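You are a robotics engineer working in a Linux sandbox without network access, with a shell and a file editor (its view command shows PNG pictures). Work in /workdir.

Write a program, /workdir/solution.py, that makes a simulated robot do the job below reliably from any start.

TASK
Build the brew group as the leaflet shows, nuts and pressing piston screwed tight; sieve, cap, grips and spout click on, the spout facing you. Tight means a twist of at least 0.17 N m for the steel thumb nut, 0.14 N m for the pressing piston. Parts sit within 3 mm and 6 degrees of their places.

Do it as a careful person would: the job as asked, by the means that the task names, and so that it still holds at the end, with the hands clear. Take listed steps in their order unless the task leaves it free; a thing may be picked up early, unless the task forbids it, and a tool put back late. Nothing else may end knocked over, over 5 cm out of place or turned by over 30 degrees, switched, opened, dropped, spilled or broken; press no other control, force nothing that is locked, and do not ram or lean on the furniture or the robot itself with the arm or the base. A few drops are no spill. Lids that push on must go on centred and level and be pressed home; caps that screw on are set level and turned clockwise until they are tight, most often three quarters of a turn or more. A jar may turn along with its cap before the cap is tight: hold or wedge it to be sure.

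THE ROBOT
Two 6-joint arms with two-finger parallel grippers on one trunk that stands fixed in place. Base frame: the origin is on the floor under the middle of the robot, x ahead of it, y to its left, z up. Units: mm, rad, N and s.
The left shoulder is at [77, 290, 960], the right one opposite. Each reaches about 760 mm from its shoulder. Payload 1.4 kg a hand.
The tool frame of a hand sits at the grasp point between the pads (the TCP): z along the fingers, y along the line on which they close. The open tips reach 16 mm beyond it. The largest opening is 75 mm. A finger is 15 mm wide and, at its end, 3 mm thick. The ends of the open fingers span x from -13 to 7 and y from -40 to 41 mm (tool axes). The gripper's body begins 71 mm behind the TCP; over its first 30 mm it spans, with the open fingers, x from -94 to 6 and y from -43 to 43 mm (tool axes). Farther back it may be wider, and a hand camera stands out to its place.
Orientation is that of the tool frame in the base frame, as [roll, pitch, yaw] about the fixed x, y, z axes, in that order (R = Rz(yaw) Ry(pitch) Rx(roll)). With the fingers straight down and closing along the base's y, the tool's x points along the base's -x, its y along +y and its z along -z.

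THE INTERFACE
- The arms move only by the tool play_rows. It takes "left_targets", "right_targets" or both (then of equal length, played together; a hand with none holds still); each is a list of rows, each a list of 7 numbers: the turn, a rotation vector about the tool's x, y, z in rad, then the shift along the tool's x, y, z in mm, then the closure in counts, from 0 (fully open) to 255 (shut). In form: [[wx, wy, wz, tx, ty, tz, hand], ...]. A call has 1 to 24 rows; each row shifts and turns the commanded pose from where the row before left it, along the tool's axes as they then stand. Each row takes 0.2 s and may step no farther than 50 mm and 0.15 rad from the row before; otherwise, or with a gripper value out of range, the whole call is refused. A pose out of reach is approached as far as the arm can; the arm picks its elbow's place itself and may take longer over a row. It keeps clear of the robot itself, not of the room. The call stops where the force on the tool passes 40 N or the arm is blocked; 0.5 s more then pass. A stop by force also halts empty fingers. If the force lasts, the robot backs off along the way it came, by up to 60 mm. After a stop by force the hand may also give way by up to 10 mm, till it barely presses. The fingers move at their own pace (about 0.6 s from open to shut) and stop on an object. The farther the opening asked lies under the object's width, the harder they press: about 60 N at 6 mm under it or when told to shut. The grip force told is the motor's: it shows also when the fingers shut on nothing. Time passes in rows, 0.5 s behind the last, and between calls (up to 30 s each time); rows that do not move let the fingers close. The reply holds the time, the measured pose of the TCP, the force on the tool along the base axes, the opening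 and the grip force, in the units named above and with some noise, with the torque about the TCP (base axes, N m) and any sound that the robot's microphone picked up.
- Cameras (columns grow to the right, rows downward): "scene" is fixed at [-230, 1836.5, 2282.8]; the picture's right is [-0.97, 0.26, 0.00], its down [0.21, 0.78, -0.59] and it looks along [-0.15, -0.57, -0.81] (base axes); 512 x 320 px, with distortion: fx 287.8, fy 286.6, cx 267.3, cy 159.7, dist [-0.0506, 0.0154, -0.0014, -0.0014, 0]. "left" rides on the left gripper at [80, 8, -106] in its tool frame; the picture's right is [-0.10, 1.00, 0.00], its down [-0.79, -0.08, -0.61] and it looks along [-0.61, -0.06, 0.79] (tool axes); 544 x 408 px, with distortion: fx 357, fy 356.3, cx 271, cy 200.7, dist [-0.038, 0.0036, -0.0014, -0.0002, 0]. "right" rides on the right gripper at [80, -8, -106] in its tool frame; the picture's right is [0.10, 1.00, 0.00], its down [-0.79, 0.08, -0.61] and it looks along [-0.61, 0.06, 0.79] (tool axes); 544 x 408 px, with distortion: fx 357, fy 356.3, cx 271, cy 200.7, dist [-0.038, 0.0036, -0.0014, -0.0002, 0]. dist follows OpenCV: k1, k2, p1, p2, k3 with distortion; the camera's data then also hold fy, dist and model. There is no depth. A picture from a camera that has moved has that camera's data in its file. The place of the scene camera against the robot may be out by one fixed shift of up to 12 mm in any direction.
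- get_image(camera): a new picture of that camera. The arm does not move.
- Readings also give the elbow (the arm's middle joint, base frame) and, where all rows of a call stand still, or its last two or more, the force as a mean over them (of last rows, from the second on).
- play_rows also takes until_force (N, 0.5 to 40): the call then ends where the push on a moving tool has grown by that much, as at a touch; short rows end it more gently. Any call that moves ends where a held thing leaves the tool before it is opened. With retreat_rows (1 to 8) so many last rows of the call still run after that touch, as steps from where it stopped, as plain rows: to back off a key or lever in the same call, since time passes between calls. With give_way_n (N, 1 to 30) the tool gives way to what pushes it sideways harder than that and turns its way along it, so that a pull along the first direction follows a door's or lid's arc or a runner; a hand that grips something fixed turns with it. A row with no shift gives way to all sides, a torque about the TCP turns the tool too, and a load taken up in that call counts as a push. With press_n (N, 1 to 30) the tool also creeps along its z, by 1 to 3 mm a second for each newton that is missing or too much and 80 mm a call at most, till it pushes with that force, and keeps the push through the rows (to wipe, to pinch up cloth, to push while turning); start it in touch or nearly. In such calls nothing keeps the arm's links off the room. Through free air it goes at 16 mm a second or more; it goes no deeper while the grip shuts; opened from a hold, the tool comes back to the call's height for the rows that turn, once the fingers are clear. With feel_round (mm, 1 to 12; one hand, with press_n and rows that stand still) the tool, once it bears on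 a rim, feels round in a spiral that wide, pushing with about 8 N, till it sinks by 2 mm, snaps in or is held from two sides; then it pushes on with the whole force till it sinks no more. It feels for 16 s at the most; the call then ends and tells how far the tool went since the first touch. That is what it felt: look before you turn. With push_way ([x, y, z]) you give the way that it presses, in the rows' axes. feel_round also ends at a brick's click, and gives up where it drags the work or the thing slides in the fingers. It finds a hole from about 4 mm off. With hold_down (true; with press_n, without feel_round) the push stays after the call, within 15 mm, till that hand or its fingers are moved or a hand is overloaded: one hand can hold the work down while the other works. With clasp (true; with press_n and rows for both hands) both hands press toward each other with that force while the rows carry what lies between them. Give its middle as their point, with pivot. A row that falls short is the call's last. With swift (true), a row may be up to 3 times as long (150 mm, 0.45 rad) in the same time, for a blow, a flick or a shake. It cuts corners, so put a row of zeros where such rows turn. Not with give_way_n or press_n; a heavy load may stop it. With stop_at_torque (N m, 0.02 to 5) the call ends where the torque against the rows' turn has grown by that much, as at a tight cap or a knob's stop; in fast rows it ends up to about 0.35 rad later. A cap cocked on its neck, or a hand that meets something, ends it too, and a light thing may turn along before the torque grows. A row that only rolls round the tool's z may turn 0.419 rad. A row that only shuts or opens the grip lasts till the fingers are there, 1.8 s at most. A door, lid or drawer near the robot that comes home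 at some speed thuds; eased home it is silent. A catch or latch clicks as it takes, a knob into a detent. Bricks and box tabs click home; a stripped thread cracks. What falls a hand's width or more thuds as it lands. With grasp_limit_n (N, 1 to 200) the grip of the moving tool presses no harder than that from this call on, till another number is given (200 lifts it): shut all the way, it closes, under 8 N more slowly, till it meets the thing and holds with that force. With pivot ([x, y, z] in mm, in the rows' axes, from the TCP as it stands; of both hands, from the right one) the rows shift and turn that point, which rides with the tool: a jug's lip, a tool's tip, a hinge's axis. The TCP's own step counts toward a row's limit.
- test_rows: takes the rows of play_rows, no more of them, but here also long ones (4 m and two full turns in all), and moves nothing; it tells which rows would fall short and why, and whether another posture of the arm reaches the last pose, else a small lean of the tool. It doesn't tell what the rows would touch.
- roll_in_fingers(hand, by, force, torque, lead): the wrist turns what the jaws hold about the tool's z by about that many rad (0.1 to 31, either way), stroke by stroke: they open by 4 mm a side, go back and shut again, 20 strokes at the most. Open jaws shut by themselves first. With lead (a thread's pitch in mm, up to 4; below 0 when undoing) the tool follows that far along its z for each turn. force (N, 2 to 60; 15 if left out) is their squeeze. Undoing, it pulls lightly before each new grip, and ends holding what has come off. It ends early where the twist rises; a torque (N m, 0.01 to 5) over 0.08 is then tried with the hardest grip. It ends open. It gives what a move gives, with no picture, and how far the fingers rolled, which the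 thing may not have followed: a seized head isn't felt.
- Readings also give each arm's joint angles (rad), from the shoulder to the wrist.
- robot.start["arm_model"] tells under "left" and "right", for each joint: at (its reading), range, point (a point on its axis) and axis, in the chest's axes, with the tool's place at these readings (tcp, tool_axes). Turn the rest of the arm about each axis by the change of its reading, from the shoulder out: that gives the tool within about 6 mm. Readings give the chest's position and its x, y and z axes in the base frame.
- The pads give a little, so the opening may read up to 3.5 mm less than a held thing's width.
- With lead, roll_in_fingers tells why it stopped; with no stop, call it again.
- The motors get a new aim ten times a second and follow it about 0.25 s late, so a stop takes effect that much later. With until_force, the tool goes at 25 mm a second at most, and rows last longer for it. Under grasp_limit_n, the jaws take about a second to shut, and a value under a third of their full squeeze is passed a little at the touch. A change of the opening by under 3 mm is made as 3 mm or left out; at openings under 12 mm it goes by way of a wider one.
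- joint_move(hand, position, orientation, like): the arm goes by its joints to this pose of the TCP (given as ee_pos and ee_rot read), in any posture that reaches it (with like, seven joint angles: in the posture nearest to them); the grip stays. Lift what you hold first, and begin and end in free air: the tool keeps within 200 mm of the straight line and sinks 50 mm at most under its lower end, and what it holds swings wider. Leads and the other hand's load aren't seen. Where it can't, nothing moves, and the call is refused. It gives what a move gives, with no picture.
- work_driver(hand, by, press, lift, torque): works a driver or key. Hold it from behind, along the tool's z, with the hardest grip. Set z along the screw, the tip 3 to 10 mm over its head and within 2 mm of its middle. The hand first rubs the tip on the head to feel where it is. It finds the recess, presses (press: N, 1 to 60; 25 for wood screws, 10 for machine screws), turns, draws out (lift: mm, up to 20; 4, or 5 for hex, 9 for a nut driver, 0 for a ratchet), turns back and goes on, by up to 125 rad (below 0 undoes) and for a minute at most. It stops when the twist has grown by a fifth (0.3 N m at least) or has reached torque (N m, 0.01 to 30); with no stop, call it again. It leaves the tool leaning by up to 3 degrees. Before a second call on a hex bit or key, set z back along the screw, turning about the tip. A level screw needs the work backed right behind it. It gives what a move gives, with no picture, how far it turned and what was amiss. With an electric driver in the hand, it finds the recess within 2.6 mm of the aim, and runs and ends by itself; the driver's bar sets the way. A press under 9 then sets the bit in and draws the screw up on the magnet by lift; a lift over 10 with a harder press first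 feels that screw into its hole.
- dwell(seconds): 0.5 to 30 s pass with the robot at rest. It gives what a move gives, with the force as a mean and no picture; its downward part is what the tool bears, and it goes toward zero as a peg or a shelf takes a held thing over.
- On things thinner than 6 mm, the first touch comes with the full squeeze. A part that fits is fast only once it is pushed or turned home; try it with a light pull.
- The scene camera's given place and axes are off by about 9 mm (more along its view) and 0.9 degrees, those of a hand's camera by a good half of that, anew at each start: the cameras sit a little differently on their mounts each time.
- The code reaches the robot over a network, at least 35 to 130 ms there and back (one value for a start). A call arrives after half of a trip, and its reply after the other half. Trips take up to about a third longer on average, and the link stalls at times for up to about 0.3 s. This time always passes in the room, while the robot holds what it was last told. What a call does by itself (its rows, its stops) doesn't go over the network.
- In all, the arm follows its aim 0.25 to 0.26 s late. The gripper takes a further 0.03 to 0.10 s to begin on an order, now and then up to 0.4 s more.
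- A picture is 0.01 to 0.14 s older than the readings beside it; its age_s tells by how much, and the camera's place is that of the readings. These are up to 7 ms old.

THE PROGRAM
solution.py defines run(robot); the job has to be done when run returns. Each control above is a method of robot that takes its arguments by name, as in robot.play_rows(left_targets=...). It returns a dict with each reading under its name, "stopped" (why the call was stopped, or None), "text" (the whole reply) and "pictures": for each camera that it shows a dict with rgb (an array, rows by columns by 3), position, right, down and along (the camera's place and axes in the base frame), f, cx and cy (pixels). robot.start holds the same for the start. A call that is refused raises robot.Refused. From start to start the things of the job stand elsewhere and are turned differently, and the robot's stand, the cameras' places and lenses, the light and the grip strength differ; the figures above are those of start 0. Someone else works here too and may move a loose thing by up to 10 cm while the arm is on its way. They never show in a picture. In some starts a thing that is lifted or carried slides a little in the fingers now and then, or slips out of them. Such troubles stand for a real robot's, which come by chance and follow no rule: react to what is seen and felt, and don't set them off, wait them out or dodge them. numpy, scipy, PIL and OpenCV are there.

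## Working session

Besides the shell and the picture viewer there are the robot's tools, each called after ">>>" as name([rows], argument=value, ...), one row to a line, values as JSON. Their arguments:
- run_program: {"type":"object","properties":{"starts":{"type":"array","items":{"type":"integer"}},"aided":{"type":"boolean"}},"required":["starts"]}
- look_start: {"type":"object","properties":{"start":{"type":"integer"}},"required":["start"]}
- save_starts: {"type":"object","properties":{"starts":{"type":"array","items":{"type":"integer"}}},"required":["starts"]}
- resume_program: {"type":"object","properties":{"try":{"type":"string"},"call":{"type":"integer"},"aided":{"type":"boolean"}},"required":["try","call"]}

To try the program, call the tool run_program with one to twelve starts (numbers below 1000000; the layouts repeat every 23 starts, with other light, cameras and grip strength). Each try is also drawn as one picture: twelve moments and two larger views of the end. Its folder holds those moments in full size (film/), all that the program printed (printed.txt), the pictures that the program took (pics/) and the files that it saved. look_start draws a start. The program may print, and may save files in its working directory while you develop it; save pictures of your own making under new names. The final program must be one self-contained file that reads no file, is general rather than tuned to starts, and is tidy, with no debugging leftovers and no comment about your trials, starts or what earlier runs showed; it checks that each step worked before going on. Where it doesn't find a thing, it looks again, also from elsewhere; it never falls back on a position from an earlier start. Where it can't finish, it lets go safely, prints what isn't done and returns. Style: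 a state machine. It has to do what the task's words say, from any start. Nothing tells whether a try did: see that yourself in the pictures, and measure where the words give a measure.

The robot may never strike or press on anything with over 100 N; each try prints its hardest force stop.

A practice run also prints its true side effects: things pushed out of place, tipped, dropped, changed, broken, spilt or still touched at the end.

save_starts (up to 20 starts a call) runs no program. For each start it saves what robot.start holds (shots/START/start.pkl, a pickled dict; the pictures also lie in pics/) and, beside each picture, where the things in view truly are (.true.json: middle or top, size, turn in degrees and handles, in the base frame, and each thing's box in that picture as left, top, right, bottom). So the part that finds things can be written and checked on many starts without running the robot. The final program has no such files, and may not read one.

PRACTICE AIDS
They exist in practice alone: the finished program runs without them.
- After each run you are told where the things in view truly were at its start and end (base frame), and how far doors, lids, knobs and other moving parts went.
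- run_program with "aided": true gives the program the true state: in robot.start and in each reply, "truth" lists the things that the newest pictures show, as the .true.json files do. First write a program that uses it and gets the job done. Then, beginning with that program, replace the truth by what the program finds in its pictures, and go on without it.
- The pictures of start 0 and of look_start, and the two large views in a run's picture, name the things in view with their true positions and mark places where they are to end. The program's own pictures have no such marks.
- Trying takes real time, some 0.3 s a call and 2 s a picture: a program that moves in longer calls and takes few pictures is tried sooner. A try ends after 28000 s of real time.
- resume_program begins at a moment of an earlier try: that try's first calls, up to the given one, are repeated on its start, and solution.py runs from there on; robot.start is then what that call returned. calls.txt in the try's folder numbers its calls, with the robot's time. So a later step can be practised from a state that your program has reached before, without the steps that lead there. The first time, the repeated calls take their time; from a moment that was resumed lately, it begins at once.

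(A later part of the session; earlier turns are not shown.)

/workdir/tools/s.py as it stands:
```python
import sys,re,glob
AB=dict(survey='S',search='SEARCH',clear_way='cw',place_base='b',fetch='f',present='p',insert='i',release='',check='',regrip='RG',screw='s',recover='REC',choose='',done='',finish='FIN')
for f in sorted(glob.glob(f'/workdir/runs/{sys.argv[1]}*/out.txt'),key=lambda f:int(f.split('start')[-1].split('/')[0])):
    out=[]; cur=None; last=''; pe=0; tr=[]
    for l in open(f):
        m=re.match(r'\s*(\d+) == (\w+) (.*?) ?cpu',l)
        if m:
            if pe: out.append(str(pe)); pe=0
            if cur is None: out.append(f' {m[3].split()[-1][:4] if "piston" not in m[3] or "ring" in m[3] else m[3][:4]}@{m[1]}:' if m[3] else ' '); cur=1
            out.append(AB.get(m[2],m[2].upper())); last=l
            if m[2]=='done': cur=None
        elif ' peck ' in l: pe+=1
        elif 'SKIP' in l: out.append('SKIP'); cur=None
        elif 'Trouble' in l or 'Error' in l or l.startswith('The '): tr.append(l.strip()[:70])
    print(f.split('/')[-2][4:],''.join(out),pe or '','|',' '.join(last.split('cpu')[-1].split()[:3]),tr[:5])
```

```bash
cd /workdir && cat src/f_arm.py src/j_space.py src/g_bench.py
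```

```text
# ---------------------------------------------------------------- one arm: where it truly is, and how to command it

STIFFNESS = np.array([80, 80, 80, 10, 10, 10]) * 1000.0  # N mm for each rad
FRICTION = np.array([5, 9, 7.5, 9, 9.2, 10.5]) / 1000  # how far a moving joint trails its command without a load
BACKLASH = np.array([3.1, 1.5, 0.2, 0.35, 1.6, 0.8]) / 1000
FLEX = np.array([0, 0.3, 0.7, 11.0, 15.0, 0]) / 1e6  # bend that the motors do not see, rad for each N mm
# An arm's errors: six joint offsets, the shift of its foot and the tilt of its foot.
ERROR_MEAN = np.array([0, 0.022, 0, 0, 0, 0, 0, 0, 1.2, 0, -0.017])
ERROR_SPREAD = np.array([0.01, 0.012, 0.015, 0.06, 0.03, 0.05, 4, 4, 5, 0.005, 0.01])
HAND_SET = shift(z=-0.7) @ turn(Y, -0.0042)  # how the hand truly sits on the wrist
MID_REACH, FULL_REACH = np.array([0, 0.8, 1.3, 1.04, 0, 0]), np.array([0, 1.45, 0.42, 0.8, 0, 0])
STEADY_ELBOW, STRAIGHT_ELBOW = 0.58, 0.46


def weight_torques(hand, q):
    T, places, axes = joint_frames(hand, q)
    points = np.array([places[1:3].mean(0), places[2:4].mean(0), places[3], places[4], apply(T, [-40, 0, -100])])
    borne = np.array([[14], [10], [4.5], [4], [7]]) * np.tri(5, 6, 1)
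    return (borne * (np.cross(points[:, None] - places, -Z) * axes).sum(2)).sum(0)


def weight_bend(hand, q):
    """How much more than in mid-reach the arm's own weight bends its joints."""
    return FLEX * (weight_torques(hand, q) - [0, 9500, 5500, 400, 0, 0])


def foot(hand, errors):
    """Where an arm's foot stands, given that the arm was set up to read true in mid-reach."""
    tilt = pose(R=rot([*errors[9:11], 0]))
    read, true = forward(hand, [MID_REACH, MID_REACH + errors[:6]])[:, :3, 3]
    return pose(read - apply(tilt, true) + errors[6:9]) @ tilt


class Arm:
    def __init__(self, hand, reading):
        self.hand, self.mount, self.tint = hand, nominal_mount(hand), np.zeros(2)
        self.q = read_joints(hand, reading)
        self.aim, self.slack, self.bias = self.q.copy(), np.zeros(6), np.zeros(6)
        self.width, self.closure = reading[hand + "_gripper_width"], 0
        self.held, self.in_hand = None, None
        self.calibrate(ERROR_MEAN)

    def calibrate(self, errors):
        self.errors, self.foot = errors, foot(self.hand, errors)
        self.stretched = self.rough_joints(forward(self.hand, FULL_REACH))[2]  # what the elbow reads at the true end of the reach

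    def leeway(self, q, elbow=STEADY_ELBOW):
        """How far the nearest joint is from the end of its range, where the elbow is to stay bent so much."""
        in_range = np.minimum(q - JOINT_RANGE[0], JOINT_RANGE[1] - q).min(-1)
        return np.minimum(in_range, q[..., 2] - max(elbow, self.stretched - 0.05))

    def resistance(self, q):
        """How far the joints droop under their command, and how far they trail it as they move."""
        sag = weight_torques(self.hand, q) / STIFFNESS
        return 0.028 * sag + (self.pushing(q, -WEIGHT.get(self.held.kind, 0.1) * Z) if self.held else 0), FRICTION + 0.1 * abs(sag)

    @property
    def at_ease(self):
        """The aim that keeps the arm where it is, with no force."""
        return self.q - self.resistance(self.q)[0]

    def note(self, reading, aims):
        """Takes in a reading after the joints were sent along the aims."""
        q, moved = self.q, self.q + self.slack
        for aim in aims:
            droop, friction = self.resistance(aim)
            q = q.clip(aim + droop - friction, aim + droop + friction)
            moved = moved.clip(q - BACKLASH, q + BACKLASH)
            self.aim, self.slack = aim, moved - q
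        self.q, self.width = read_joints(self.hand, reading), reading[self.hand + "_gripper_width"]

    @property
    def bent(self):
        """The joint angles with their play and bend."""
        return self.q + self.slack + weight_bend(self.hand, self.q)

    @property
    def tool(self):
        return self.true_pose(self.bent)

    def true_pose(self, bent):
        return self.foot @ forward(self.hand, bent + self.errors[:6]) @ HAND_SET

    def pose_at(self, q):
        return self.true_pose(q + weight_bend(self.hand, q))

    def rough_joints(self, T):
        return inverse(self.hand, inv(self.foot) @ T @ inv(HAND_SET)) - self.errors[:6]

    def joints_for(self, T):
        q = self.rough_joints(T)
        return q - weight_bend(self.hand, q)

    def lead(self, path):
        """Aims that lie far enough ahead of a path for the joints to follow it against their friction and play."""
        aims, q, side = [], self.q + self.slack, ((self.aim - self.at_ease) / FRICTION).clip(-1, 1) / 2
        for target in path:
            moves, (droop, friction) = abs(target - q) > 0.0003, self.resistance(target)
            side, q = np.where(moves, np.sign(target - q), side), np.where(moves, target, q)
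            aims.append(target + side * (friction + BACKLASH) - droop)
        return aims

    def driving(self, joints, steps):
        """Aims that take some joints through steps from where they are, while friction holds the others."""
        aims = np.tile(self.at_ease, (len(steps), 1))
        aims[:, joints] = np.array(self.lead(self.q + self.slack + steps))[:, joints]
        return aims

    def trimming(self, steps):
        """Aims that bring the joints a small step further, always from the same side."""
        swings = np.outer([2.2, 2.2, -0.8, -0.8], self.resistance(self.q)[1])
        return self.at_ease + steps + self.slack - BACKLASH + self.bias + swings

    def pushing(self, q, force, point=None):
        """What to add to an aim so that the tool pushes with a force at a point."""
        J = jacobian(self.hand, q)
        torque = np.zeros(3) if point is None else np.cross(point - self.pose_at(q)[:3, 3], force)
        return J.T @ np.r_[force, torque] / STIFFNESS

    def rows(self, aims, closures):
        poses = forward(self.hand, np.array([self.aim, *aims]))
        return [[*step[3:], *step[:3], closure] for step, closure in zip(offset(poses[:-1], poses[1:]).tolist(), closures)]

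    def shapes(self, width=None):
        """The gripper's solids with their poses in the tool frame."""
        half = (self.width if width is None else width) / 2
        return [(FINGERS[self.hand, s], shift(y=s * half)) for s in (1, -1)] + [(PALM, np.eye(4)), (CAMERA_ARM, np.eye(4))]

    def balls(self, q):
        """Centres and radii of balls that cover the upper arm, the forearm, the wrist and the hand."""
        T, places, _ = joint_frames(self.hand, q + self.errors[:6])
        centres = np.r_[np.linspace(places[1], places[2], 5), np.linspace(places[2], places[3], 7)[1:], places[4:5],
                        apply(T, HAND_BALLS[:, :3])]
        return apply(self.foot, centres), np.r_[np.full(5, 60.0), np.full(5, 45.0), 55, 62, HAND_BALLS[:, 3]]

    def berth(self, q):
        """Centres and radii of the balls round the forearm and the hand that the robot keeps apart by itself."""
        T, places, _ = joint_frames(self.hand, q)
        return np.r_[np.linspace(*places[2:4], 6), apply(T, [(-38, 0, -134), (-19, 0, -92)])], np.r_[np.full(6, 72.0), 104, 94]


class Levers:
    """How three joints steer a point of the tool: some drive it along an axis, the others trim it sideways."""

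    def __init__(self, arm, point, axis):
        J = jacobian(arm.hand, arm.q + arm.errors[:6])
        self.J = J = J[:3] + np.cross(J[3:].T, arm.tool[:3, :3] @ point).T

        def worth(joints):
            return abs(unit(J[:, joints[0]]) @ axis * np.linalg.det(unit(J[:, joints].T))) * (0.6 if 2 in joints else 1)

        drive, *trims = max([1, 3, 4], [1, 2, 4], [3, 1, 4], [2, 1, 4], key=worth)
        self.drives, self.trims = ([drive], trims) if axis[2] > 0.5 else ([3, 4], [1])
        self.rate = self.steps(axis, self.drives)
        self.rate /= axis @ J @ self.rate

    def steps(self, way, joints=None):
        """The turns of the joints that best move the point along a way."""
        steps, joints = np.zeros(6), joints or self.drives + self.trims
        steps[joints] = np.linalg.pinv(self.J[:, joints]) @ way
        return steps

    def aside(self, way):
        """How far the driving joints alone would miss the end of a way."""
        return np.linalg.norm(way - self.J @ self.steps(way, self.drives))


def closure_for(width):
    return int(round(255 * (1 - np.clip(width, 0, WIDEST) / WIDEST)))


def stepped(hand, waypoints, length=40.0, angle=0.13):
    """The straight joint path through the waypoints, cut into steps no longer than given; the first is left out."""
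    path = []
    for a, b in zip(waypoints, waypoints[1:]):
        poses = forward(hand, np.linspace(a, b, 9))
        far = np.linalg.norm(np.diff(poses[:, :3, 3], axis=0), axis=1).max() / length
        wide = np.linalg.norm(rotvec(poses[:-1, :3, :3].transpose(0, 2, 1) @ poses[1:, :3, :3]), axis=1).max() / angle
        path += list(np.linspace(a, b, int(8 * max(far, wide)) + 2)[1:])
    return path


class Body:
    """The robot's two arms, and the calls that move them."""

    def __init__(self, robot):
        self.robot, self.reading = robot, robot.start
        self.arms = {hand: Arm(hand, robot.start) for hand in HANDS}
        self.snapped = False

    def other(self, arm):
        return self.arms[OTHER[arm.hand]]

    def rest(self, arm):
        """Makes the arm's command its present pose."""
        aim = arm.at_ease.clip(*JOINT_RANGE)
        T = forward(arm.hand, aim)
        with contextlib.suppress(self.robot.Refused):
            self.reading = self.robot.joint_move(hand=arm.hand, position=T[:3, 3].tolist(),
                                                 orientation=Rotation.from_matrix(T[:3, :3]).as_euler("xyz").tolist())
        arm.note(self.reading, [aim])

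    def take_in(self, arm, reading, aims):
        trace_motion(arm, reading, aims)
        self.reading = reading
        for sound in re.findall(r"\b(snap|click|pop)\b", reading["text"]):
            self.snapped = sound != "pop"
        arm.note(reading, aims)
        self.other(arm).note(reading, [])
        trace_call(arm, reading)

    def play(self, arm, orders, width=None, **options):
        """Sends aims for the joints and widths for the fingers to an arm, in turn. Tells whether all were carried out."""
        pace, rows, done = 3 if options.get("swift") else 1, [], True
        for order in orders if width is None else [width, *orders]:
            path = [rows[-1][0] if rows else arm.aim]
            if np.ndim(order):
                path = stepped(arm.hand, path + [order.clip(*JOINT_RANGE)], 49 * pace, 0.147 * pace)
            else:
                arm.closure = closure_for(order)
            rows += [(aim, arm.closure) for aim in path]
        while rows and done:
            (aims, closures), rows = zip(*rows[:24]), rows[24:]
            self.take_in(arm, self.robot.play_rows(**{arm.hand + "_targets": arm.rows(aims, closures)}, **options), aims)
            done = not self.reading["stopped"] and "out of reach" not in self.reading["text"]
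        if not done:
            self.rest(arm)
        if arm.held and arm.width < 2.5:
            lost, arm.held = arm.held, None
            lost.T = arm.tool @ arm.in_hand
            raise Trouble("the %s slipped from the fingers" % lost.kind)
        return done

    def follow(self, arm, waypoints, length=40.0, width=None):
        """Moves along straight joint paths and eases into the last waypoint."""
        path = stepped(arm.hand, [arm.q + arm.slack, *waypoints], length, 0.125)
        arm.bias = arm.bias.clip(-0.005, 0.005) if length > 20 else arm.bias
        before = path[-2] if len(path) > 1 else arm.q + arm.slack
        return self.play(arm, arm.lead(path[:-1] + [0.2 * before + 0.8 * path[-1], path[-1], path[-1]]), width)

    def line(self, arm, target, length=15.0, width=None):
        """Moves the tool in a straight line."""
        start = arm.tool
        twist = offset(start, target)
        count = int(np.linalg.norm(twist[:3]) / (0.95 * length)) + 1
        return self.follow(arm, [arm.joints_for(nudge(start, twist * k / count)) for k in range(1, count + 1)], length, width)

    def correct(self, arm, target):
        """Takes out most of a small error with all joints."""
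        miss, ahead = arm.joints_for(target) - arm.q - arm.slack, arm.aim - arm.at_ease
        _, friction = arm.resistance(arm.q)
        lag = np.where(np.sign(miss) * ahead > 0.5 * friction, np.minimum(abs(ahead), 1.2 * friction), 0.85 * friction + BACKLASH)
        self.play(arm, [arm.at_ease + (abs(miss) > 0.0015) * (miss + np.sign(miss) * lag)])

    def settle(self, arm, target, point, axis=Z, within=0.5, short=(-1.0, 1.0), tries=8, span=15.0):
        """Brings a point of the tool over its target, short of it along an axis by so much. Gives the error left.

        The joints land a little off at random, so a few are trimmed again and again while friction holds the rest.
        A wrong roll counts as much as it shifts what lies a span away from the point.
        """
        trims = []
        for attempt in range(tries + 1):
            levers, miss = Levers(arm, point, axis), apply(target, point) - apply(arm.tool, point)
            roll = -offset(arm.tool, target)[5]
            rolling = roll * np.eye(6)[5] * (span * abs(roll) > 0.6 * within)
            steps = rolling + levers.steps(miss - levers.J @ rolling)
            arm.bias[trims] = (arm.bias + 0.6 * steps - 0.3 * steps.clip(-0.005, 0.005))[trims].clip(-0.025, 0.025)
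            ahead, error, hover = -miss @ axis, np.hypot(levers.aside(miss), span * roll), min(np.mean(short), 5.5)
            level, true = short[0] - 0.15 * attempt < ahead < short[1] + 0.15 * attempt, error < within * (1 + 0.15 * attempt)
            trace('     settle', error, ahead, levers.drives, steps * 1000)
            tilted = np.linalg.norm(offset(arm.tool, target)[3:5]) > 2.5 * DEG and attempt in (0, 1, 4)
            if attempt == tries or level and true and not tilted:
                return error
            if (error > 5 or tilted) and ahead > -2:
                trims = []
                if attempt:
                    self.rest(arm)
                self.correct(arm, pose(max(hover, 2) * levers.J @ levers.rate) @ target)
                continue
            heights = np.interp(range(6), (1, 4), (5.5, hover))
            aims = arm.driving([] if level else levers.drives, steps + np.outer(heights, levers.rate))
            trims = [] if true else levers.trims + [5] * bool(rolling[5])
            aims[2:, trims] = arm.trimming(steps)[:, trims]
            self.play(arm, aims[2 * level:])

    def advance(self, arm, target, point, axis, depth):
        """Drives a point of the tool through its target, so deep against an axis, while friction holds the trimmed joints."""
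        levers, miss = Levers(arm, point, axis), apply(target, point) - apply(arm.tool, point)
        steps = levers.steps(miss) + np.outer(np.interp(range(6), (0, 4), (min(-miss @ axis - 1, 3), -depth)), levers.rate)
        eased = arm.at_ease + steps[-1] * np.isin(range(6), levers.drives)
        self.play(arm, [*arm.driving(levers.drives, steps), eased])

    def push(self, arm, point, axis, force, stir=0.0):
        """Pushes with a point of the tool against an axis, ever harder up to a force, while a sideways force goes round."""
        levers = Levers(arm, point, axis)
        rates = levers.steps(-axis) * np.linalg.norm(levers.J, axis=0)
        lag = np.sign(rates) * (abs(rates) > 0.25) * arm.resistance(arm.q)[1]
        efforts = np.r_[np.linspace(0.2, 0.4, 10 if stir else 1), 0.45, 0.6, 0.8, np.ones(7 if stir else 3), 0.7, 0.4, 0.15, 0]
        angles = np.arange(len(efforts)) * 0.9
        stirs = stir * np.interp(angles, (0, 9, 17, 20), (0.5, 1, 1.2, 0))
        forces = np.c_[stirs * np.cos(angles), stirs * np.sin(angles), -force * efforts] @ swing(Z, axis).T
        self.play(arm, [arm.at_ease + lag + arm.pushing(arm.q, force, apply(arm.tool, point)) for force in forces])

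    def look(self, arm):
        return Shot(Picture(self.robot.get_image(camera=arm.hand)["pictures"][arm.hand]), arm)

    def grip(self, arm, width, force=200):
        """Opens the fingers to a width, or with a width of zero shuts them with a force."""
        return self.play(arm, [], width, grasp_limit_n=force)


# ---------------------------------------------------------------- free space, paths and viewpoints

TRUNK = (box((-140, 152), (-450, 450), (0, 958)), box((-60, 45), (-45, 45), (0, 2000)))
AMPLE = 20.0
HAND_CORNERS = np.r_[PALM.extremes[::4], CAMERA_ARM.pieces[1].corners, [(-94, y, -54) for y in (-45, 45)]]


def hand_pose(p, heading, pitch=0.0, lean=0.0):
    """Fingers down and their backs toward the heading, then pitched toward the heading."""
    return pose(p) @ turn(Z, heading) @ turn(X, lean) @ turn(Y, np.pi - pitch)


def parking(arm):
    return arm.joints_for(hand_pose((290, 440 * SIDE[arm.hand], 990), 0.2 * SIDE[arm.hand]))


def between(some, others):
    """The gap between two sets of balls, each given by centres and radii."""
    return (np.linalg.norm(some[0][:, None] - others[0], axis=2) - some[1][:, None] - others[1]).min()


class Space:
    """What one arm has to keep clear of."""

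    def __init__(self, arm, bench, but=None, others=()):
        self.arm, self.bench = arm, bench
        self.balls, self.berths = [other.balls(other.q) for other in others], [other.berth(other.q) for other in others]
        self.graze, self.give = 2, 0  # how far the fingertips may reach into the floor, and the hand into things: the arm yields
        self.margin = 4  # how much larger than it is the gripper's body counts
        clouds = [thing.cloud for thing in bench.things if thing is not but and thing is not arm.held]
        self.points = np.concatenate([bench.holders, *clouds])
        self.tree = cKDTree(self.points)

    def gap(self, solid, T, points):
        """How far a solid is from the points, up to what is ample."""
        local = apply(inv(T), points)
        local = local[(abs(local - solid.middle) < solid.half + AMPLE).all(1)]
        return solid.distance(local).min() + self.give if len(local) else AMPLE

    def finger_gap(self, tool, width, points):
        return min(self.gap(solid, tool @ T, points) for solid, T in self.arm.shapes(width)[:2])

    def sunk(self, tool, width):
        """How far the fingers would reach into the floor."""
        return max(0, *[-self.height(apply(tool @ T, solid.extremes)) for solid, T in self.arm.shapes(width)[:2]])

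    def height(self, points):
        """How far the lowest of the points is above the table, the boards and the foreign things."""
        floor = on_plan(self.bench.clutter, points)
        if points[:, 2].min() < BOARD_TOP + 2 * AMPLE:
            floor = np.maximum(floor, self.bench.ground(points, 2))
        return (points[:, 2] - floor).min()

    def clearance(self, q, width=None):
        """The room round the arm, its hand and what it holds."""
        arm, T = self.arm, self.arm.true_pose(q)
        centres, radii = arm.balls(q)
        gaps = [AMPLE, (self.tree.query(centres[5:12], distance_upper_bound=100)[0] - radii[5:12]).min() + 3 - 2 * self.margin,
                self.height(centres[5:12] - radii[5:12, None] * (Z - 0.7 * X))]
        gaps += [(piece.distance(centres[7:]) - radii[7:]).min() - 5 for piece in TRUNK]
        gaps += [between((centres, radii), balls) - 25 for balls in self.balls] + [between(arm.berth(q), berth) for berth in self.berths]
        if min(gaps) < 0:
            return min(gaps)
        low, high = (centres - radii[:, None])[12:].min(0) - AMPLE, (centres + radii[:, None])[12:].max(0) + AMPLE
        points = self.points[self.points[:, 2] > low[2]]
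        points = points[((points > low) & (points < high)).all(1)]
        for k, (solid, place) in enumerate(arm.shapes(width)):
            margin, graze = (0, self.graze) if k < 2 else (self.margin, -4)
            gaps += [self.gap(solid, T @ place, points) - margin, self.height(apply(T @ place, solid.extremes)) + graze]
        if arm.held:
            cloud = apply(T @ arm.in_hand, arm.held.solid.cloud[::3])
            gaps += [self.tree.query(cloud, distance_upper_bound=AMPLE)[0].min() - 2, self.height(cloud)]
            gaps += [between(balls, (cloud[::5], 0)) for balls in self.balls]
        return min(gaps)

    def passable(self, a, b, ends, margin):
        """Whether a straight joint path is free. Near the ends of the whole way it may be as tight as they are."""
        path = np.array(stepped(self.arm.hand, [a, b], 12, 0.08))
        for q in path[np.argsort(np.arange(len(path)) * 0.618 % 1)]:
            here = self.arm.true_pose(q)[:3, 3]
            if self.clearance(q) < min(margin, *[gap - 1.5 + 0.12 * np.linalg.norm(here - end) for end, gap in ends]):
                return False
        return True

    def over(self, q):
        """Postures above a posture, some of them drawn back toward the shoulder."""
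        T = self.arm.true_pose(q)
        back = unit((SHOULDERS[self.arm.hand] - T[:3, 3]) * [1, 1, 0])
        moves = [up * Z + inward * back for up, inward in ((35, 0), (80, 0), (40, 60), (140, 0), (110, 70), (190, 60), (190, 150))]
        moves += [-60 * T[:3, 2], (0, 90 * SIDE[self.arm.hand], 12), (60, 170 * SIDE[self.arm.hand], 90)]
        postures = self.arm.rough_joints(np.array([pose(move) @ T for move in moves]))
        postures[:, 3] = postures[:, 3].clip(-1.48, 1.48)
        return [*postures[self.arm.leeway(postures) > 0.03], q - [0, 0.3, 0, 0, 0, 0]]

    def path(self, goal, patient=True):
        """A free way from where the arm is to a goal, or None. Where the usual postures fail, random ones join them."""
        ends, home = np.array([self.arm.q, goal]), parking(self.arm)
        nodes = [*ends, *self.over(ends[0]), *self.over(goal), *[np.r_[q[0], home[1:]] for q in ends]]
        for count in (0, 60, 150) if patient else (0,):
            moves = RANDOM.normal(0, 50, (count, 3)) + 40 * Z
            scattered = [self.arm.rough_joints(pose(move) @ self.arm.true_pose(q)) for move in moves for q in ends]
            nodes += [q for q in scattered if self.arm.leeway(q) > 0.05 and self.clearance(q) > 6][:count // 3]
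            if (way := self.shortest(np.array(nodes), 5 if count else 12)) is not None:
                return way
        return None

    def shortest(self, nodes, margin):
        """The shortest free way from the first posture to the second, or None."""
        ends = [(self.arm.true_pose(q)[:3, 3], self.clearance(q)) for q in nodes[:2]]
        lengths = np.linalg.norm((nodes[:, None] - nodes) * [4, 4, 3, 2, 2, 1], axis=2) + 0.2
        ways, done = [(0.0, 0.0, [0])], set()
        while ways:
            _, length, way = heapq.heappop(ways)
            if way[-1] in done or len(way) > 1 and not self.passable(*nodes[way[-2:]], ends, margin):
                continue
            if way[-1] == 1:
                return nodes[way[1:]]
            done.add(way[-1])
            for k in set(range(len(nodes))) - done:
                heapq.heappush(ways, (length + lengths[way[-1], k] + lengths[k, 1] * (k != 1), length + lengths[way[-1], k], way + [k]))
        return None

    def viewpoint(self, points, distance, cameras=(), elevation=50, screens=()):
        """A posture from which the hand's camera sees the points well, and from another side than other cameras."""
        arm, middle = self.arm, points.mean(0)
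        sight = unit([0, -0.14, 1])
        options = np.array(list(itertools.product(range(-165, 180, 15), range(-30, 55, 10), (1, 1.2, 1.5, 1.9, 2.3))))
        poses = np.array([hand_pose(middle, heading * DEG, pitch * DEG) @ pose(-apply(arm.mount, scale * distance * sight))
                          for heading, pitch, scale in options])
        postures, eyes = arm.rough_joints(poses), (poses @ arm.mount)[:, :3, 3]
        costs = 1.5 * np.log(options[:, 2]) + abs(60 - options[:, 1] - elevation) / 90 + 0.05 * abs(postures[:, 5])
        for camera in cameras:
            costs += 1.5 * (unit(eyes - middle) @ unit(camera[:3, 3] - middle)) ** 4
        best = np.inf, None
        for k in np.argsort(costs):
            if costs[k] < best[0] and arm.leeway(postures[k]) > 0.07 and all(self.clearance(postures[k], w) > 14 for w in (WIDEST, 24)):
                hidden = View(None, [Link(pose(eyes[k]))], screens).hidden(points).mean()
                best = min(best, (costs[k] + 2 * hidden, postures[k]), key=first)
        return best


# ---------------------------------------------------------------- what stands on the bench

CELL = 4.0
PLAN = np.stack(np.meshgrid(np.arange(120, 900, CELL), np.arange(-640, 780, CELL), TABLE, indexing="ij"), -1)[:, :, 0]
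IN_REACH = np.any([np.linalg.norm((PLAN - shoulder)[..., :2], axis=2) < 710 for shoulder in SHOULDERS.values()], 0)


def cells_of(points):
    cells = ((np.asarray(points)[..., :2] - PLAN[0, 0, :2]) / CELL).round().astype(int)
    return cells[..., 0].clip(0, PLAN.shape[0] - 1), cells[..., 1].clip(0, PLAN.shape[1] - 1)


def on_plan(values, points):
    return values[cells_of(points)]


def depth_in(mask):
    """How far inside a mask on the plan each cell lies."""
    return CELL * cv2.distanceTransform(np.uint8(mask), cv2.DIST_L2, 5)


class Bench:
    def __init__(self, boards, table, seen, things):
        """Takes the share of table colour and the number of views for each cell of the plan."""
        self.boards, self.things = boards, things
        self.holders = np.concatenate([apply(board.T, HOLDERS[board.kind].cloud) for board in boards])
        between = ((PLAN[..., 1] < boards[0].T[1, 3]) & (PLAN[..., 1] > boards[1].T[1, 3])
                   & (abs(PLAN[..., 0] - np.mean([board.T[0, 3] for board in boards]) - 20) < 165))
        ours = (table > 0.6) | between | (self.ground(PLAN, 4) > TABLE)
        foreign = cv2.morphologyEx(np.uint8(~ours), cv2.MORPH_OPEN, np.ones((19, 19))) > 0
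        corner = np.percentile(PLAN[~foreign], 0.5, axis=0)
        taken = foreign & (seen > 0) & (PLAN[..., 0] > corner[0] + 150) & (PLAN[..., 1] > corner[1] + 40)
        self.clutter = TABLE + taken * (35 + 2.2 * depth_in(taken)).clip(0, 330)
        self.room = depth_in(~foreign)
        self.near_edge = np.median(PLAN[(self.room[:, abs(PLAN[0, :, 1]) < 100] > 0).argmax(0), 0, 0])
        self.foreign = (self.room < 10) & (self.ground(PLAN) == TABLE)

    def racked(self, kind):
        """The poses that parts of a kind have in their holders."""
        return [self.boards[0].T @ T for T in RACKED.get(kind, ())]

    def ground(self, points, margin=0.0):
        """The height of the table or board under each point."""
        over = [(abs(apply(inv(board.T), points)[..., :2]) < BOARD_HALF + margin).all(-1) for board in self.boards]
        return np.where(np.any(over, 0), BOARD_TOP, TABLE)

    def dropped(self, kind, T):
        """The pose in which a part comes to rest on the table, boards and holders under it."""
        cloud, centre = apply(T, SOLIDS[kind].cloud), apply(T, centre_of_mass(kind))
        tops = [self.holders[near, 2].max(initial=0) for near in cKDTree(self.holders[:, :2]).query_ball_point(cloud[:, :2], 2)]
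        rise = np.maximum(self.ground(cloud), tops) - cloud[:, 2]
        slope_x, slope_y, lift = linprog(Z, -((cloud - centre) * [1, 1, 0] + Z), -rise, bounds=[(-0.4, 0.4)] * 2 + [(None, None)]).x
        return pose(centre + lift * Z, rot([slope_y, -slope_x, 0])) @ pose(-centre) @ T

    def uneven(self, points, margin=3.0):
        """Whether a board's edge or a holder lies under the points."""
        step = self.ground(points, margin).max() > self.ground(points, -margin).min()
        return step or cKDTree(points[:, :2]).query(self.holders[:, :2], distance_upper_bound=margin + 2)[0].min() < np.inf
```

```bash
cd /workdir && cat src/l_screw.py src/c2_parts.py; sed -n 1,110p src/h_eyes.py; cat tools/stub.py; cat tools/ed.py
```

```text
# ---------------------------------------------------------------- working on parts that are in place

SCREW_PLAY = 12.0  # how much wider than the part the fingers are as they swing back
SCREW_TIPS = {"thumb nut": 8.5, "pressing piston": 47.0}  # how high over its seat the fingertips stay


def handiest(arms, bench, thing, choices, width, costs):
    """Of several rows of tool poses at a built part, the one that an arm takes most easily and with most room; and that arm."""
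    best = np.inf, None, None
    for arm in arms:
        space = Space(arm, bench, thing)
        for tools, cost in zip(choices, costs + strain(arm, choices, 24 * Z).max(1)):
            if cost < best[0] and (gap := min(tightness(space, tool, 24 * Z, width) for tool in tools)) > 3:
                best = min(best, (cost + 0.3 * max(8 - gap, 0), tools, arm), key=first)
    if best[2] is None:
        raise Trouble("no hand gets at the " + thing.kind)
    return best[1:]


def widest_sweep(arms, bench, thing, seat):
    """The arm and the tool poses, in clockwise order, for the longest strokes that can screw a part down."""
    best, tips = (0, None, None), np.r_[thing.T[:2, 3], max(seat[2, 3], thing.T[2, 3] - 5) + SCREW_TIPS[thing.kind]]
    for arm, pitch in itertools.product(arms, (0, 6, 12, 20)):
        space, run = Space(arm, bench, thing), []
        for heading in range(150, -151, -15):
            tool = hand_pose(tips, heading * DEG, pitch * DEG) @ shift(1, 0, -TIP - 0.1 * pitch)
            postures = arm.rough_joints(np.array([tool, shift(z=24) @ tool]))
            free = arm.leeway(postures[0]) > 0.1 and arm.leeway(postures[1], STRAIGHT_ELBOW) > 0.05
            run = run + [tool] if free and space.clearance(postures[0], HOLDS[thing.kind][0][2] + SCREW_PLAY) > 1 else []
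            if len(run) > 2:
                travel = np.ptp(arm.rough_joints(np.array(run[-10:]))[:, :5], axis=0).sum()
                best = max(best, (len(run[-10:]) - pitch / 8 - travel, arm, run[-10:]), key=first)
    trace('  sweep', best[0], best[1] and best[1].hand, best[2] and len(best[2]), best[2] and angle_between(best[2][0][:3, 2], -Z) / DEG)
    return best[1:]


def turning(arm, sweep, weight):
    """Aims that take the hand through a sweep while it bears down with a weight."""
    path = [arm.joints_for(T) for T in sweep + 2 * sweep[-1:]]
    weights = np.r_[weight / 2, np.full(len(sweep) - 1, weight), 0, 0]
    return [aim + arm.pushing(q, -weight * Z) for aim, q, weight in zip(arm.lead(path), path, weights)]


def swinging_back(arm, sweep, most=99):
    """Aims that take the hand back from where it is in a sweep, by so many of its poses."""
    here = np.linalg.norm(offset(arm.tool, np.array(sweep))[:, 3:], axis=1).argmin()
    back = sweep[max(here - most, 0):max(here, 1)][::-1]
    return arm.lead([arm.joints_for(shift(z=1.5) @ T) for T in back + 2 * back[-1:]])


# ---------------------------------------------------------------- the things' shapes
# Each stands on its origin as it does in the brew group; the label and the spout face -y.

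TABLE = 740.0
BOARD_TOP = TABLE + 8
BOARD_HALF = np.array([145.0, 135.0])
ROD_X, ROD_TOP, FRAME_X, TAB_X = 40.0, 139.2, 56.2, 67.1
PIN_HOLE = np.array([6.0, -13.1, 26.3])


def base_solid():
    pieces = [box((-92, 92), (-62, 62), (0, 10.2)), box((-65.9, 65.9), (-32.15, 32.15), (10.2, 13.1)),
              box((-13.1, 13.1), (-13.1, 13.1), (13.1, 39.3))]
    for s in (1, -1):
        pieces += [rod(7.45, 13.1, 39.9, shift(s * ROD_X)),
                   Turned([(0, 39.9), (3.95, 39.9), (3.95, ROD_TOP - 2), (2.5, ROD_TOP), (0, ROD_TOP)], shift(s * ROD_X))]
        for t in (1, -1):
            walls = ((50, 62.6, 26.75, 29.4), (50, 52.7, 17.1, 26.75), (59.9, 62.6, 17.1, 26.75))
            pieces += [box((s * x0, s * x1), (t * y0, t * y1), (13.1, 36)) for x0, x1, y0, y1 in walls]
    label = drawn([(-85.5, -59, 10.2), (-6.9, -59, 10.2), (-6.9, -45.7, 10.2), (-85.5, -45.7, 10.2)], Z, 2)
    solid = Solid(pieces, [label, mouth(39.3 * Z, Z, 6.2), mouth(PIN_HOLE, -Y, 2.6), mouth(PIN_HOLE * [1, -1, 1], Y, 2.6)], 2)
    return solid.without_foot()


def cylinder_solid():
    pieces = [Turned([(19.8, 0), (23.55, 0), (23.55, 38.6), (26, 38.6), (26, 43.1), (25.2, 43.9), (22.8, 43.9), (19.8, 40.8)])]
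    for s in (1, -1):
        pieces += [tube(4.65, 7.95, 0, 19.6, shift(s * ROD_X)), box((s * 22, s * 34), (-2, 2), (0, 19.6))]
    return Solid(pieces)


def plate_solid():
    pieces = [box((-76, 76), (-28, 28), (1.1, 6.4)), box((-73, 73), (-25, 25), (0, 1.1)), tube(19.9, 22.6, -0.01, 8.4)]
    for s in (1, -1):
        pieces += [box((-58, 58), (s * 25.4, s * 28), (6.4, 10.3)), box((s * TAB_X - 3, s * TAB_X + 3), (-8, 8), (6.4, 13.9))]
    solid = Solid(pieces, [mouth([s * ROD_X, 0, 6.4], Z, 4.7) for s in (1, -1)], 1.6).without_foot()
    solid.cloud = solid.cloud[np.hypot(solid.cloud[:, 0], solid.cloud[:, 1]) > 19.5]
    return solid


def grip_solid():
    head = Hull([(s * x, t * y, z) for s in (1, -1) for t in (1, -1)
                 for x, y, z in ((6.9, 14.9, 8.6), (6.9, 14.9, 13.4), (5.7, 13.7, 14.6))])
    slot = drawn([(-3.2, -8.5, 0), (3.2, -8.5, 0), (3.2, 8.5, 0), (-3.2, 8.5, 0)], -Z, 1.0)
    return Solid([box((-7, 7), (-15, 15), (0, 8)), head], [slot])


PLANK = Solid([box(*np.c_[-BOARD_HALF, BOARD_HALF], (0, 8))], spacing=4.0, grain=40.0)
HOLDERS = {
    "parts board": Solid(
        [tube(6.5, 12.5, 8, 29.7, shift(-105, -95)), box((-81, -73), (-43, -27), (8, 12.6))]
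        + [box((-122, -110), (y - 1.5, y + 1.5), (8, 11)) for y in (-43.3, -26.7)]
        + [box((-109.2, -100.8), (y - 20.3, y + 20.3), (8, 15.2)) for y in (30, 100)]
        + [rod(13.4, 8, 18.3, shift(-105, y)) for y in (30, 100)]
        + [rod(4, 8, 28, shift(-15, y)) for y in (25, 85)]
        + [box((72, 108), (y - 3, y + 3), (8, 30)) for y in (-76.5, -63.5, 13.5, 26.5)]),
    "fittings board": Solid([tube(6.5, 12.5, 8, 16.7, shift(-60, 100)), rod(3.5, 8, 15.4, shift(-65, -25))]
                            + [box((75, 128), (y - 4, y + 4), (8, 15.7)) for y in (-20, 90)]),
}
RACKED = {"piston ring": [shift(-105, 30, 15)], "sieve": [shift(-105, 100, 15)],
          "spring": [shift(-15, y, 8) for y in (25, 85)], "side frame": [standing(90, y, 8, np.pi / 2) for y in (-70, 20)]}
SOLIDS = {
    "base": base_solid(),
    **{kind: Solid(PLANK.pieces + holders.pieces, spacing=3.5, grain=40.0) for kind, holders in HOLDERS.items()},
    "ejector piston": Solid([Turned([
        (0, 0), (4.9, 0), (5.85, 1), (5.85, 7.7), (2.65, 7.7), (2.65, 17.9), (5.85, 17.9), (5.85, 29.3), (18.8, 29.3),
        (18.8, 33.9), (14.75, 33.9), (14.75, 43.5), (13.3, 45), (0, 45)])]),
    "locking pin": Solid([Turned([
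        (0, 0), (1.3, 0), (2.3, 1.2), (2.3, 30.2), (4.4, 30.2), (4.4, 41), (6.95, 41), (6.95, 59.2), (6, 60.2),
        (0, 60.2)])]),
    "piston ring": Solid([Turned([
        (16.2, 0), (18.5, 0), (19.5, 1), (19.5, 5), (18.5, 6), (16.2, 6), (15.3, 5), (15.3, 1)])]),
    "sieve": Solid([Turned([(0, 4.5), (15.2, 4.5), (15.2, 0), (18.9, 0), (18.9, 6), (18, 6.9), (0, 6.9)])]),
    "cylinder": cylinder_solid(),
    "spring": Solid([tube(4.9, 6.7, 0, 58)]),
    "side frame": Solid([box((-2.9, 2.9), (-25.9, 25.9), (0, 105.8))], spacing=1.6),
    "head plate": plate_solid(),
    "thumb nut": Solid([Turned([(4.25, 0), (8, 0), (8, 4.5), (12.3, 4.5), (12.3, 14.1), (11.5, 14.9), (4.25, 14.9)])]),
    "pressing piston": Solid([Turned([
        (0, 0), (18.1, 0), (19.1, 1), (19.1, 26), (23, 26), (23, 29.3), (13.6, 29.3), (13.6, 39.5), (13.9, 39.8),
        (13.9, 59.6), (6.35, 59.6), (6.35, 40), (0, 40)])]),
    "plunger": Solid([Turned([(0, 0), (4.7, 0), (5.9, 1.2), (5.9, 28.7), (4.6, 30), (0, 30)])]),
    "cap": Solid([Turned([
        (0, 10), (6.2, 10), (6.2, 1.5), (7.5, 0), (11.95, 0), (11.95, 13.8), (10.5, 14.9), (3.9, 14.9), (3.9, 22.8),
        (2.9, 23.8), (0, 23.8)])]),
    "spout": Solid([Turned([(0, 9), (4.3, 9), (4.3, 0), (7.9, 0), (7.9, 17.5), (6.4, 19), (0, 19)]),
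                    Turned([(0, 5), (4, 5), (4, 31.1), (3.2, 31.9), (0, 31.9)], shift(z=14.1) @ turn(X, np.pi / 2))]),
    "grip": grip_solid(),
}
PAINT = {"base": ("light", "dark"), "head plate": ("dark",), "cylinder": ("brown",), "side frame": ("light", "dark"),
         "pressing piston": ("light",), "ejector piston": ("light",), "sieve": ("light",), "spring": ("light",),
         "locking pin": ("green",), "piston ring": ("orange",), "thumb nut": ("light",), "cap": ("blue",),
         "grip": ("red",), "spout": ("dark",), "plunger": ("brass",), "parts board": ("wood",), "fittings board": ("wood",)}
WEIGHT = {"side frame": 0.9, "head plate": 0.7, "cylinder": 0.4, "pressing piston": 0.6, "thumb nut": 0.3}
TWOFOLD = ("cylinder", "side frame", "head plate", "grip")
NOT_ROUND = TWOFOLD + ("base", "spout")
EITHER_WAY_UP = ("piston ring", "spring", "plunger", "side frame")


def symmetries(kind, steps=24):
    """The turns about its own axis after which a part looks the same."""
    count = 2 if kind in TWOFOLD else 1 if kind in NOT_ROUND else steps
    return np.array([turn(Z, 2 * np.pi * k / count) for k in range(count)])


@functools.cache
def centre_of_mass(kind):
    solid = SOLIDS[kind]
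    inner = np.random.default_rng(0).uniform(solid.middle - solid.half, solid.middle + solid.half, (6000, 3))
    return np.mean([apply(S, inner[solid.holds(inner)].mean(0)) for S in symmetries(kind)], 0)


def falls_back(kind, rest, tipped):
    """Whether a part that is tipped out of a rest sinks all the way back into it."""
    ups = unit(np.linspace(rest[2, :3], tipped[2, :3], 8))
    return (np.diff(((centre_of_mass(kind) - SOLIDS[kind].extremes) @ ups.T).max(0)) > 0).all()


@functools.cache
def rests(kind):
    """The ways a thing can lie on a level floor with its middle over the origin; upright comes first."""
    solid, centre, ups = SOLIDS[kind], centre_of_mass(kind), [Z]
    planes = ConvexHull(solid.extremes - centre).equations
    feet = -planes[:, :3] * planes[:, 3:]
    planes = planes[(feet @ planes[:, :3].T + planes[:, 3]).max(1) < 0.002]
    for up in -planes[np.argsort(-planes[:, 3]), :3] if kind != "base" else ():
        same = symmetries(kind, 72)[:, :3, :3] @ up
        if kind in EITHER_WAY_UP:
            same = np.r_[same, same * [1, -1, -1]]
        if (same @ np.transpose(ups)).max() < np.cos(20 * DEG):
            ups.append(up)
    poses = [pose(R=swing(up, Z)) @ pose(-solid.middle) for up in ups]
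    return [shift(z=-apply(T, solid.extremes)[:, 2].min()) @ T for T in poses]


class Thing:
    def __init__(self, kind, T):
        self.kind, self.solid, self.T = kind, SOLIDS[kind], T
        self.misses = []  # the moves that have failed to pick it up where it lies

    @property
    def middle(self):
        return apply(self.T, self.solid.middle)

    @property
    def cloud(self):
        return apply(self.T, self.solid.cloud)

    def shown(self, weight=1.0):
        return Shown(self.solid, [Link(self.T)], weight)


# ---------------------------------------------------------------- pictures from the hands, and calibration

MODEL_NOISE = np.diag(sigmas(0.6, 0.15) ** 2)
COLOURS = {  # weights of the terms in colour_terms
    "table": (18.2, -70.8, 44.8, -2.8, 208.7, 70.9, -8.9, -100.2, -35.8, -0.8),
    "wood": (-0.8, 77.6, -77.9, -13.6, -206.0, -29.4, -6.7, -53.7, 13.2, 5.3),
    "light": (5.6, 50.7, 65.5, 8.6, -115.4, -121.6, -32.8, -1.2, -27.9, -3.9),
    "dark": (-0.5, 19.8, -6.3, 7.0, -129.4, -131.5, -22.9, -24.9, 19.2, 1.0),
    "green": (-12.2, -104.6, -133.4, 9.6, 116.2, 147.5, 9.5, -10.4, 25.4, -0.9),
    "orange": (15.3, -50.5, -12.8, -17.8, -10.9, -59.7, 51.6, 44.8, 21.6, 2.4),
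    "brown": (-24.7, 135.5, 48.4, 7.4, -23.2, 21.3, -32.2, 3.4, -17.4, 1.2),
    "brass": (11.6, -42.2, -17.4, -6.5, -42.9, 106.2, 21.5, 105.0, -14.2, -2.7),
    "blue": (-3.6, -15.2, 51.5, 6.1, 36.1, -150.5, 6.5, 39.0, 35.7, -0.3),
    "red": (-8.9, -0.4, 37.8, 2.0, 166.7, 146.8, 14.3, -2.0, -19.8, -1.3),
}


def colour_features(picture):
    """Red and blue against green, and brightness, all on a log scale."""
    return cv2.transform(np.log(picture.smooth + 8), np.array([[1, -1, 0], [0, -1, 1], [0.3, 0.5, 0.2]]))


def colour_terms(picture, tint):
    u, v, light = cv2.split(colour_features(picture) - np.float32([*tint, 0]))
    d = 6 - light
    u, v = u / d, v / d
    return np.stack([np.ones_like(u), u, v, d, u * u, u * v, u * d, v * v, v * d, d * d])


def table_tint(pictures):
    """The colour of the table as one camera renders it: the greenest dense cluster of hues."""
    colours = np.concatenate([colour_features(picture)[::6, ::6].reshape(-1, 3) for picture in pictures])
    hues = colours[colours[:, 2] > 4.6, :2]
    tint = np.median(hues[hues[:, 0] <= np.percentile(hues[:, 0], 25)], 0)
    for _ in range(3):
        tint = np.median(hues[(abs(hues - tint) < [0.025, 0.07]).all(1)], 0)
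    return tint


class Shot:
    """A picture with the state of the arm that took it."""

    def __init__(self, picture, arm):
        self.picture, self.arm, self.bent, self.width = picture, arm, arm.bent, arm.width
        self.locate()

    def locate(self):
        """Takes up the arm's latest calibration."""
        self.tool = self.arm.true_pose(self.bent)
        self.camera = self.tool @ self.arm.mount

    def view(self, shown, tool=None):
        tool = tool or Link(self.tool)
        fingers = [Shown(solid, [tool, Link(T)], 0) for solid, T in self.arm.shapes(self.width)[:3]]
        return View(self.picture, [tool, Link(self.arm.mount)], [*shown, *fingers])

    def screens(self, things, point, radius):
        """Those of the things that may hide some of a ball from the camera."""
        line = np.linspace(point, self.camera[:3, 3], 30)
        return [thing.shown(0) for thing in things
                if np.linalg.norm(line - thing.middle, axis=1).min() < thing.solid.radius + radius]

    def free(self):
        """One where the hand does not cover the picture, else zero."""
        free = np.ones((self.picture.height, self.picture.width), np.uint8)
        for solid, T in self.arm.shapes(self.width)[:3]:
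            for piece in solid.pieces:
                if isinstance(piece, Hull):
                    pixels = self.picture.project(apply(inv(self.arm.mount) @ T, piece.corners))
                    cv2.fillConvexPoly(free, cv2.convexHull(pixels.round().astype(np.int32)), 0)
        return cv2.erode(free, np.ones((7, 7)), borderValue=0)

    def palette(self):
        odds = np.tensordot(np.float32(list(COLOURS.values())), colour_terms(self.picture, self.arm.tint), 1)
        odds = np.exp((odds - odds.max(0)).clip(-20))
        return dict(zip(COLOURS, (odds * (255 / odds.sum(0))).astype(np.uint8) * self.free))

    def colours(self, *names):
        """For each pixel, how likely it has one of these colours."""
        return sum(self.palette[name] for name in names) / np.float32(255)

    def colours_at(self, pixels, names):
        return sum(self.picture.sample(pixels, self.palette[name]) / 255 for name in names)

    def pixels(self, points):
        return self.picture.project(apply(inv(self.camera).astype(np.float32), np.float32(points)))

    def floor_points(self, step):
        """Where the rays of a coarse grid of pixels meet the level of the table."""
        pixels = np.stack(np.meshgrid(*[np.arange(step / 2 - 0.5, size, step) for size in self.free.shape[::-1]]), -1)
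        rays, eye = self.picture.rays(pixels) @ self.camera[:3, :3].T, self.camera[:3, 3]
        return (eye + rays * (TABLE - eye[2]) / rays[:, 2:].clip(None, -0.01)).reshape(*pixels.shape[:2], 3)

    def covered_by(self, thing):
        dots, pixels = np.zeros_like(self.free), self.pixels(thing.cloud)
        columns, rows = pixels[self.picture.inside(pixels)].round().astype(int).T
        dots[rows, columns] = 1
        return cv2.dilate(dots, None, iterations=1 + int(750 / np.linalg.norm(self.camera[:3, 3] - thing.middle))) > 0

    def at(self, points, image):
        """What an image of this shot holds at points of the room; its rim stands for all that is out of view."""
        return self.picture.sample(self.pixels(points), image)


class ColourPicture:
    """A picture in which the only edges are those from some colours, inside, to others, outside."""

    def __init__(self, shot, inside, outside):
exec(open('/workdir/tools/devrun.py').read())
def run(robot):
    DEV.limit=11000
    dev_run(robot)
def sub(f,a,b,n=1):
    import glob
    f=glob.glob('/workdir/src/'+f+'*')[0]; s=open(f).read(); assert a in s,(f,a); open(f,'w').write(s.replace(a,b,n))
def cut(f,a,b,new):
    """replace from the start of a up to the start of b (None = end of file)"""
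    import glob
    f=glob.glob('/workdir/src/'+f+'*')[0]; s=open(f).read(); i=s.index(a); j=s.index(b,i+1) if b else len(s); open(f,'w').write(s[:i]+new+s[j:])
```

```bash
cd /workdir && python3 tools/s.py 031 | cut -c1-400; cat tools/build.py; cat fitm/drop.py
```

```text
start20  ejec@0:Scwcwbbbfpi1 pin@140:ffpi1 ring@182:cwbbbbfpi1 siev@250:fpi1 cyli@272:fpi1 spri@302:fpi1 spri@322:fpi1 fram@344:fpi1 fram@368:fpi1 plat@396:fpi1 nut@428:fpi1ss nut@525:fpi3ss pres@634:fpi1s plun@694:fpi1 cap@716:ffpi1 spou@759:fpi5FACE grip@809:fpi5 grip@859:fpi5 FACEFIN  | 262 wall 4369 ['The brew group is built.']
start21  ejec@0:Scwcwbbbbbbfpi1 pin@163:fpi1 ring@195:cwbbbbbfpi1 siev@264:fpi1 cyli@286:fpi1 spri@318:fpi1 spri@342:fpi1 fram@368:fpi1 fram@392:fpi1 plat@420:fpi2 nut@455:fpi1sss nut@563:fpi1ss pres@665:fpi1ss plun@754:ffpi1 cap@802:fpi1 spou@828:fpi1FACE grip@859:ffpi1 grip@916:fpi1RGi FACEFIN  | 237 wall 4361 ['The brew group is built.']
start22  ejec@0:Scwcwcwbbbbfpi2 pin@165:ffpi1 ring@212:cwbbbbbfpi1TAMP siev@302:fpi1 cyli@329:fpi1 spri@362:fpi1 spri@383:fpi1 fram@405:fpi1 fram@432:fpi2 plat@464:fpi3 nut@501:fpi1sss nut@611:fpi1ss pres@708:fpi1s plun@763:fpi1 cap@788:fpi1 spou@814:fffpi1RGiFACE grip@894:fpi1 grip@926:fpi2 FACEFIN  | 207 wall 4478 ['The brew group is built.']
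start35  ejec@0:Scwcwcwbbbbfpi2 pin@177:fpi3 ring@213:cwbbbbbfpi1 siev@289:fpi1 cyli@314:fpi1 spri@343:fpi1 spri@371:fpi1 fram@396:fpi1 fram@420:fpi1 plat@449:fRECfpi2 nut@503:fpi2ss nut@607:fpi1ss pres@710:fpi1s plun@765:ffpi1 cap@806:fpi1 spou@832:fpi1FACE grip@869:ffpi1 grip@919:fpi1 FACEFIN  | 238 wall 4528 ['Trouble: the head plate slipped from the fingers.', 'The brew group is built.']
start65  ejec@0:Scwcwcwbbbbbfpi1 pin@179:fpi1 ring@210:cwbbbbbfpi1 siev@282:fpi1 cyli@309:ffpi1 spri@352:fpi1 spri@374:fpi1 fram@398:fpi2 fram@435:fpi1 plat@462:fpi2 nut@499:fpi1ss nut@594:fpi2ss pres@697:fpi1s plun@760:fpi1 cap@788:ffpi1 spou@827:fpi1FACE grip@864:fpi4 grip@908:ffpi1 FACEFIN  | 194 wall 4219 ['The brew group is built.']
start69  ejec@0:Scwcwcwbbbbbbbfpi1 pin@197:ffpi1 ring@241:cwbbbbbfpi1TAMPTAMP siev@337:fpi1 cyli@362:fpi1 spri@390:fpi1 spri@413:fpi1 fram@437:fpi5pi1 fram@503:fpi1 plat@530:fpi1 nut@563:fpi1ss nut@660:fpi1ss pres@756:fpi1s plun@815:fpi1pi1pi1RECfpi2 cap@925:fpi1 spou@951:fpi1FACE grip@985:ffpi1 grip@1028:fpi1 FACEFIN  | 254 wall 5129 ['The brew group is built.']
start72  ejec@0:Scwcwcwbbbbbfpi1 pin@188:ffpi1 ring@234:cwbbbbbfpRECfpi5pi2 siev@361:fpi1 cyli@387:fpi1 spri@414:fpi1 spri@436:fpi1 fram@459:fpi1 fram@483:fpi1RECfSEARCHSEARCHSEARCHSEARCH  | 295 wall 2542 ['Trouble: the piston ring slipped from the fingers.', 'Trouble: the side frame slipped from the fingers.']
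start76  ejec@0:Scwcwbbbbbfpi1 pin@155:ffpi1 ring@208:cwbbbbfpiRECfpi1 siev@310:fpi1 cyli@336:fpi1RGiRGiRGiRGiRGiRGiRGi spri@495:fpi1 spri@520:fpi1 fram@548:fpi1 fram@574:fpi3 plat@614:fpi1RGiRGiRGiRGiRGiRECfpi1RGiRGi nut@818:fpi1sss nut@950:ffffffffffffff  | 310 wall 5091 ['Trouble: the piston ring slipped from the fingers.']
start80  ejec@0:ScwcwcwRECcwcwcwcwcwbbbbbfpi2 pin@285:ffpRECffpi2 ring@382:cwbbbbfpi1 siev@445:fpi1 cyli@469:fpi1 spri@502:fpi2 spri@540:fpi1 fram@566:fpi1 fram@589:fpi1 plat@612:fpi1 nut@647:fpi2sss nut@778:fpi1ss pres@878:fpi1s plun@934:fpi1 cap@963:fpi1 spou@989:fpi5FACE grip@1042:fRECSKIP grip@1048:fffRECSKIP FACEFIN  | 342 wall 5064 ['Trouble: the plunger slipped from the fingers.', 'Trouble:
"""Concatenates src/ into one file and strips the development hooks. usage: build.py [out]"""
import ast, glob, re, sys
src = ''.join(open(f).read() for f in sorted(glob.glob('/workdir/src/*.py')) if 'z_dev' not in f)
lines = src.split('\n'); drop = set()
def is_dev(n):
    return any(isinstance(x, ast.Name) and (re.fullmatch(r'trace(_\w+)?', x.id) or x.id == 'DEV') for x in ast.walk(n))
for n in ast.walk(ast.parse(src)):
    if isinstance(n, ast.Expr) and is_dev(n) or isinstance(n, ast.If) and is_dev(n.test):
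        drop |= set(range(n.lineno - 1, n.end_lineno))
out = '\n'.join(l for k, l in enumerate(lines) if k not in drop).rstrip() + '\n\n\ndef run(robot):\n    Job(robot).run()\n'
out = re.sub(r'error = ((?:self\.)?body\.settle\()', r'\1', out)
assert not re.search(r'\btrace[_(]|\bDEV\b|true_in|true_of|open\(', out), re.findall(r'.*(?:\btrace[_(]|\bDEV\b|true_in|true_of|open\().*', out)
ast.parse(out)
open(sys.argv[1] if len(sys.argv) > 1 else '/workdir/solution.py', 'w').write(out); print(len(out.split('\n')), 'lines')
__name__='x'; exec(open('/workdir/fitm/plan2.py').read())
rng=np.random.default_rng(int(os.environ.get('SEED',0))); N=int(os.environ.get('N',4))
for kind in [k for k in HOLDS if len(sys.argv)<2 or any(a in k for a in sys.argv[1:])]:
    for rest in rests(kind):
        res=[]; bad=[]
        for n in range(N):
            st=int(rng.choice([0,2,4,6,8,14,15,17,18])); j=scene(st); w=j.worker
            for t in w.loose:
                if t.kind!=kind and (j.lane(t.cloud)<np.where(w.bench.ground(t.cloud)>TABLE,0,145)).any(): w.bench.things.remove(t)
            w.move_build(j.stand(j.steps[0]))
            while j.steps[0].kind!=kind: advance(j,next((t for t in w.loose if t.kind==j.steps[0].kind),None))
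            th=[t for t in w.loose if t.kind==kind][0]; home=th.middle; sp=Space(w.arms[0],w.bench,th); tree=cKDTree(sp.points[:,:2])
            for _ in range(3000):
                p=home+(w.base.middle-home)*rng.uniform(0,1)**2+rng.normal(0,40,3); th.T=standing(*p[:2],0,rng.uniform(0,7))@rest; g=w.bench.ground(th.cloud,1); th.T=shift(z=g.max())@th.T
                if np.ptp(g)==0 and tree.query(th.cloud[::5,:2])[0].min()>2 and on_plan(w.bench.room,th.cloud).min()>0: break
            ok,k,m,o=solve(j,th); res.append(str(k) if ok else 'X')
            if not ok: bad.append(f'    {st} {o}')
        print(kind,rest[2,:3].round(1),''.join(res),flush=True)
        for b in bad[:1]: print(b[:170])
```

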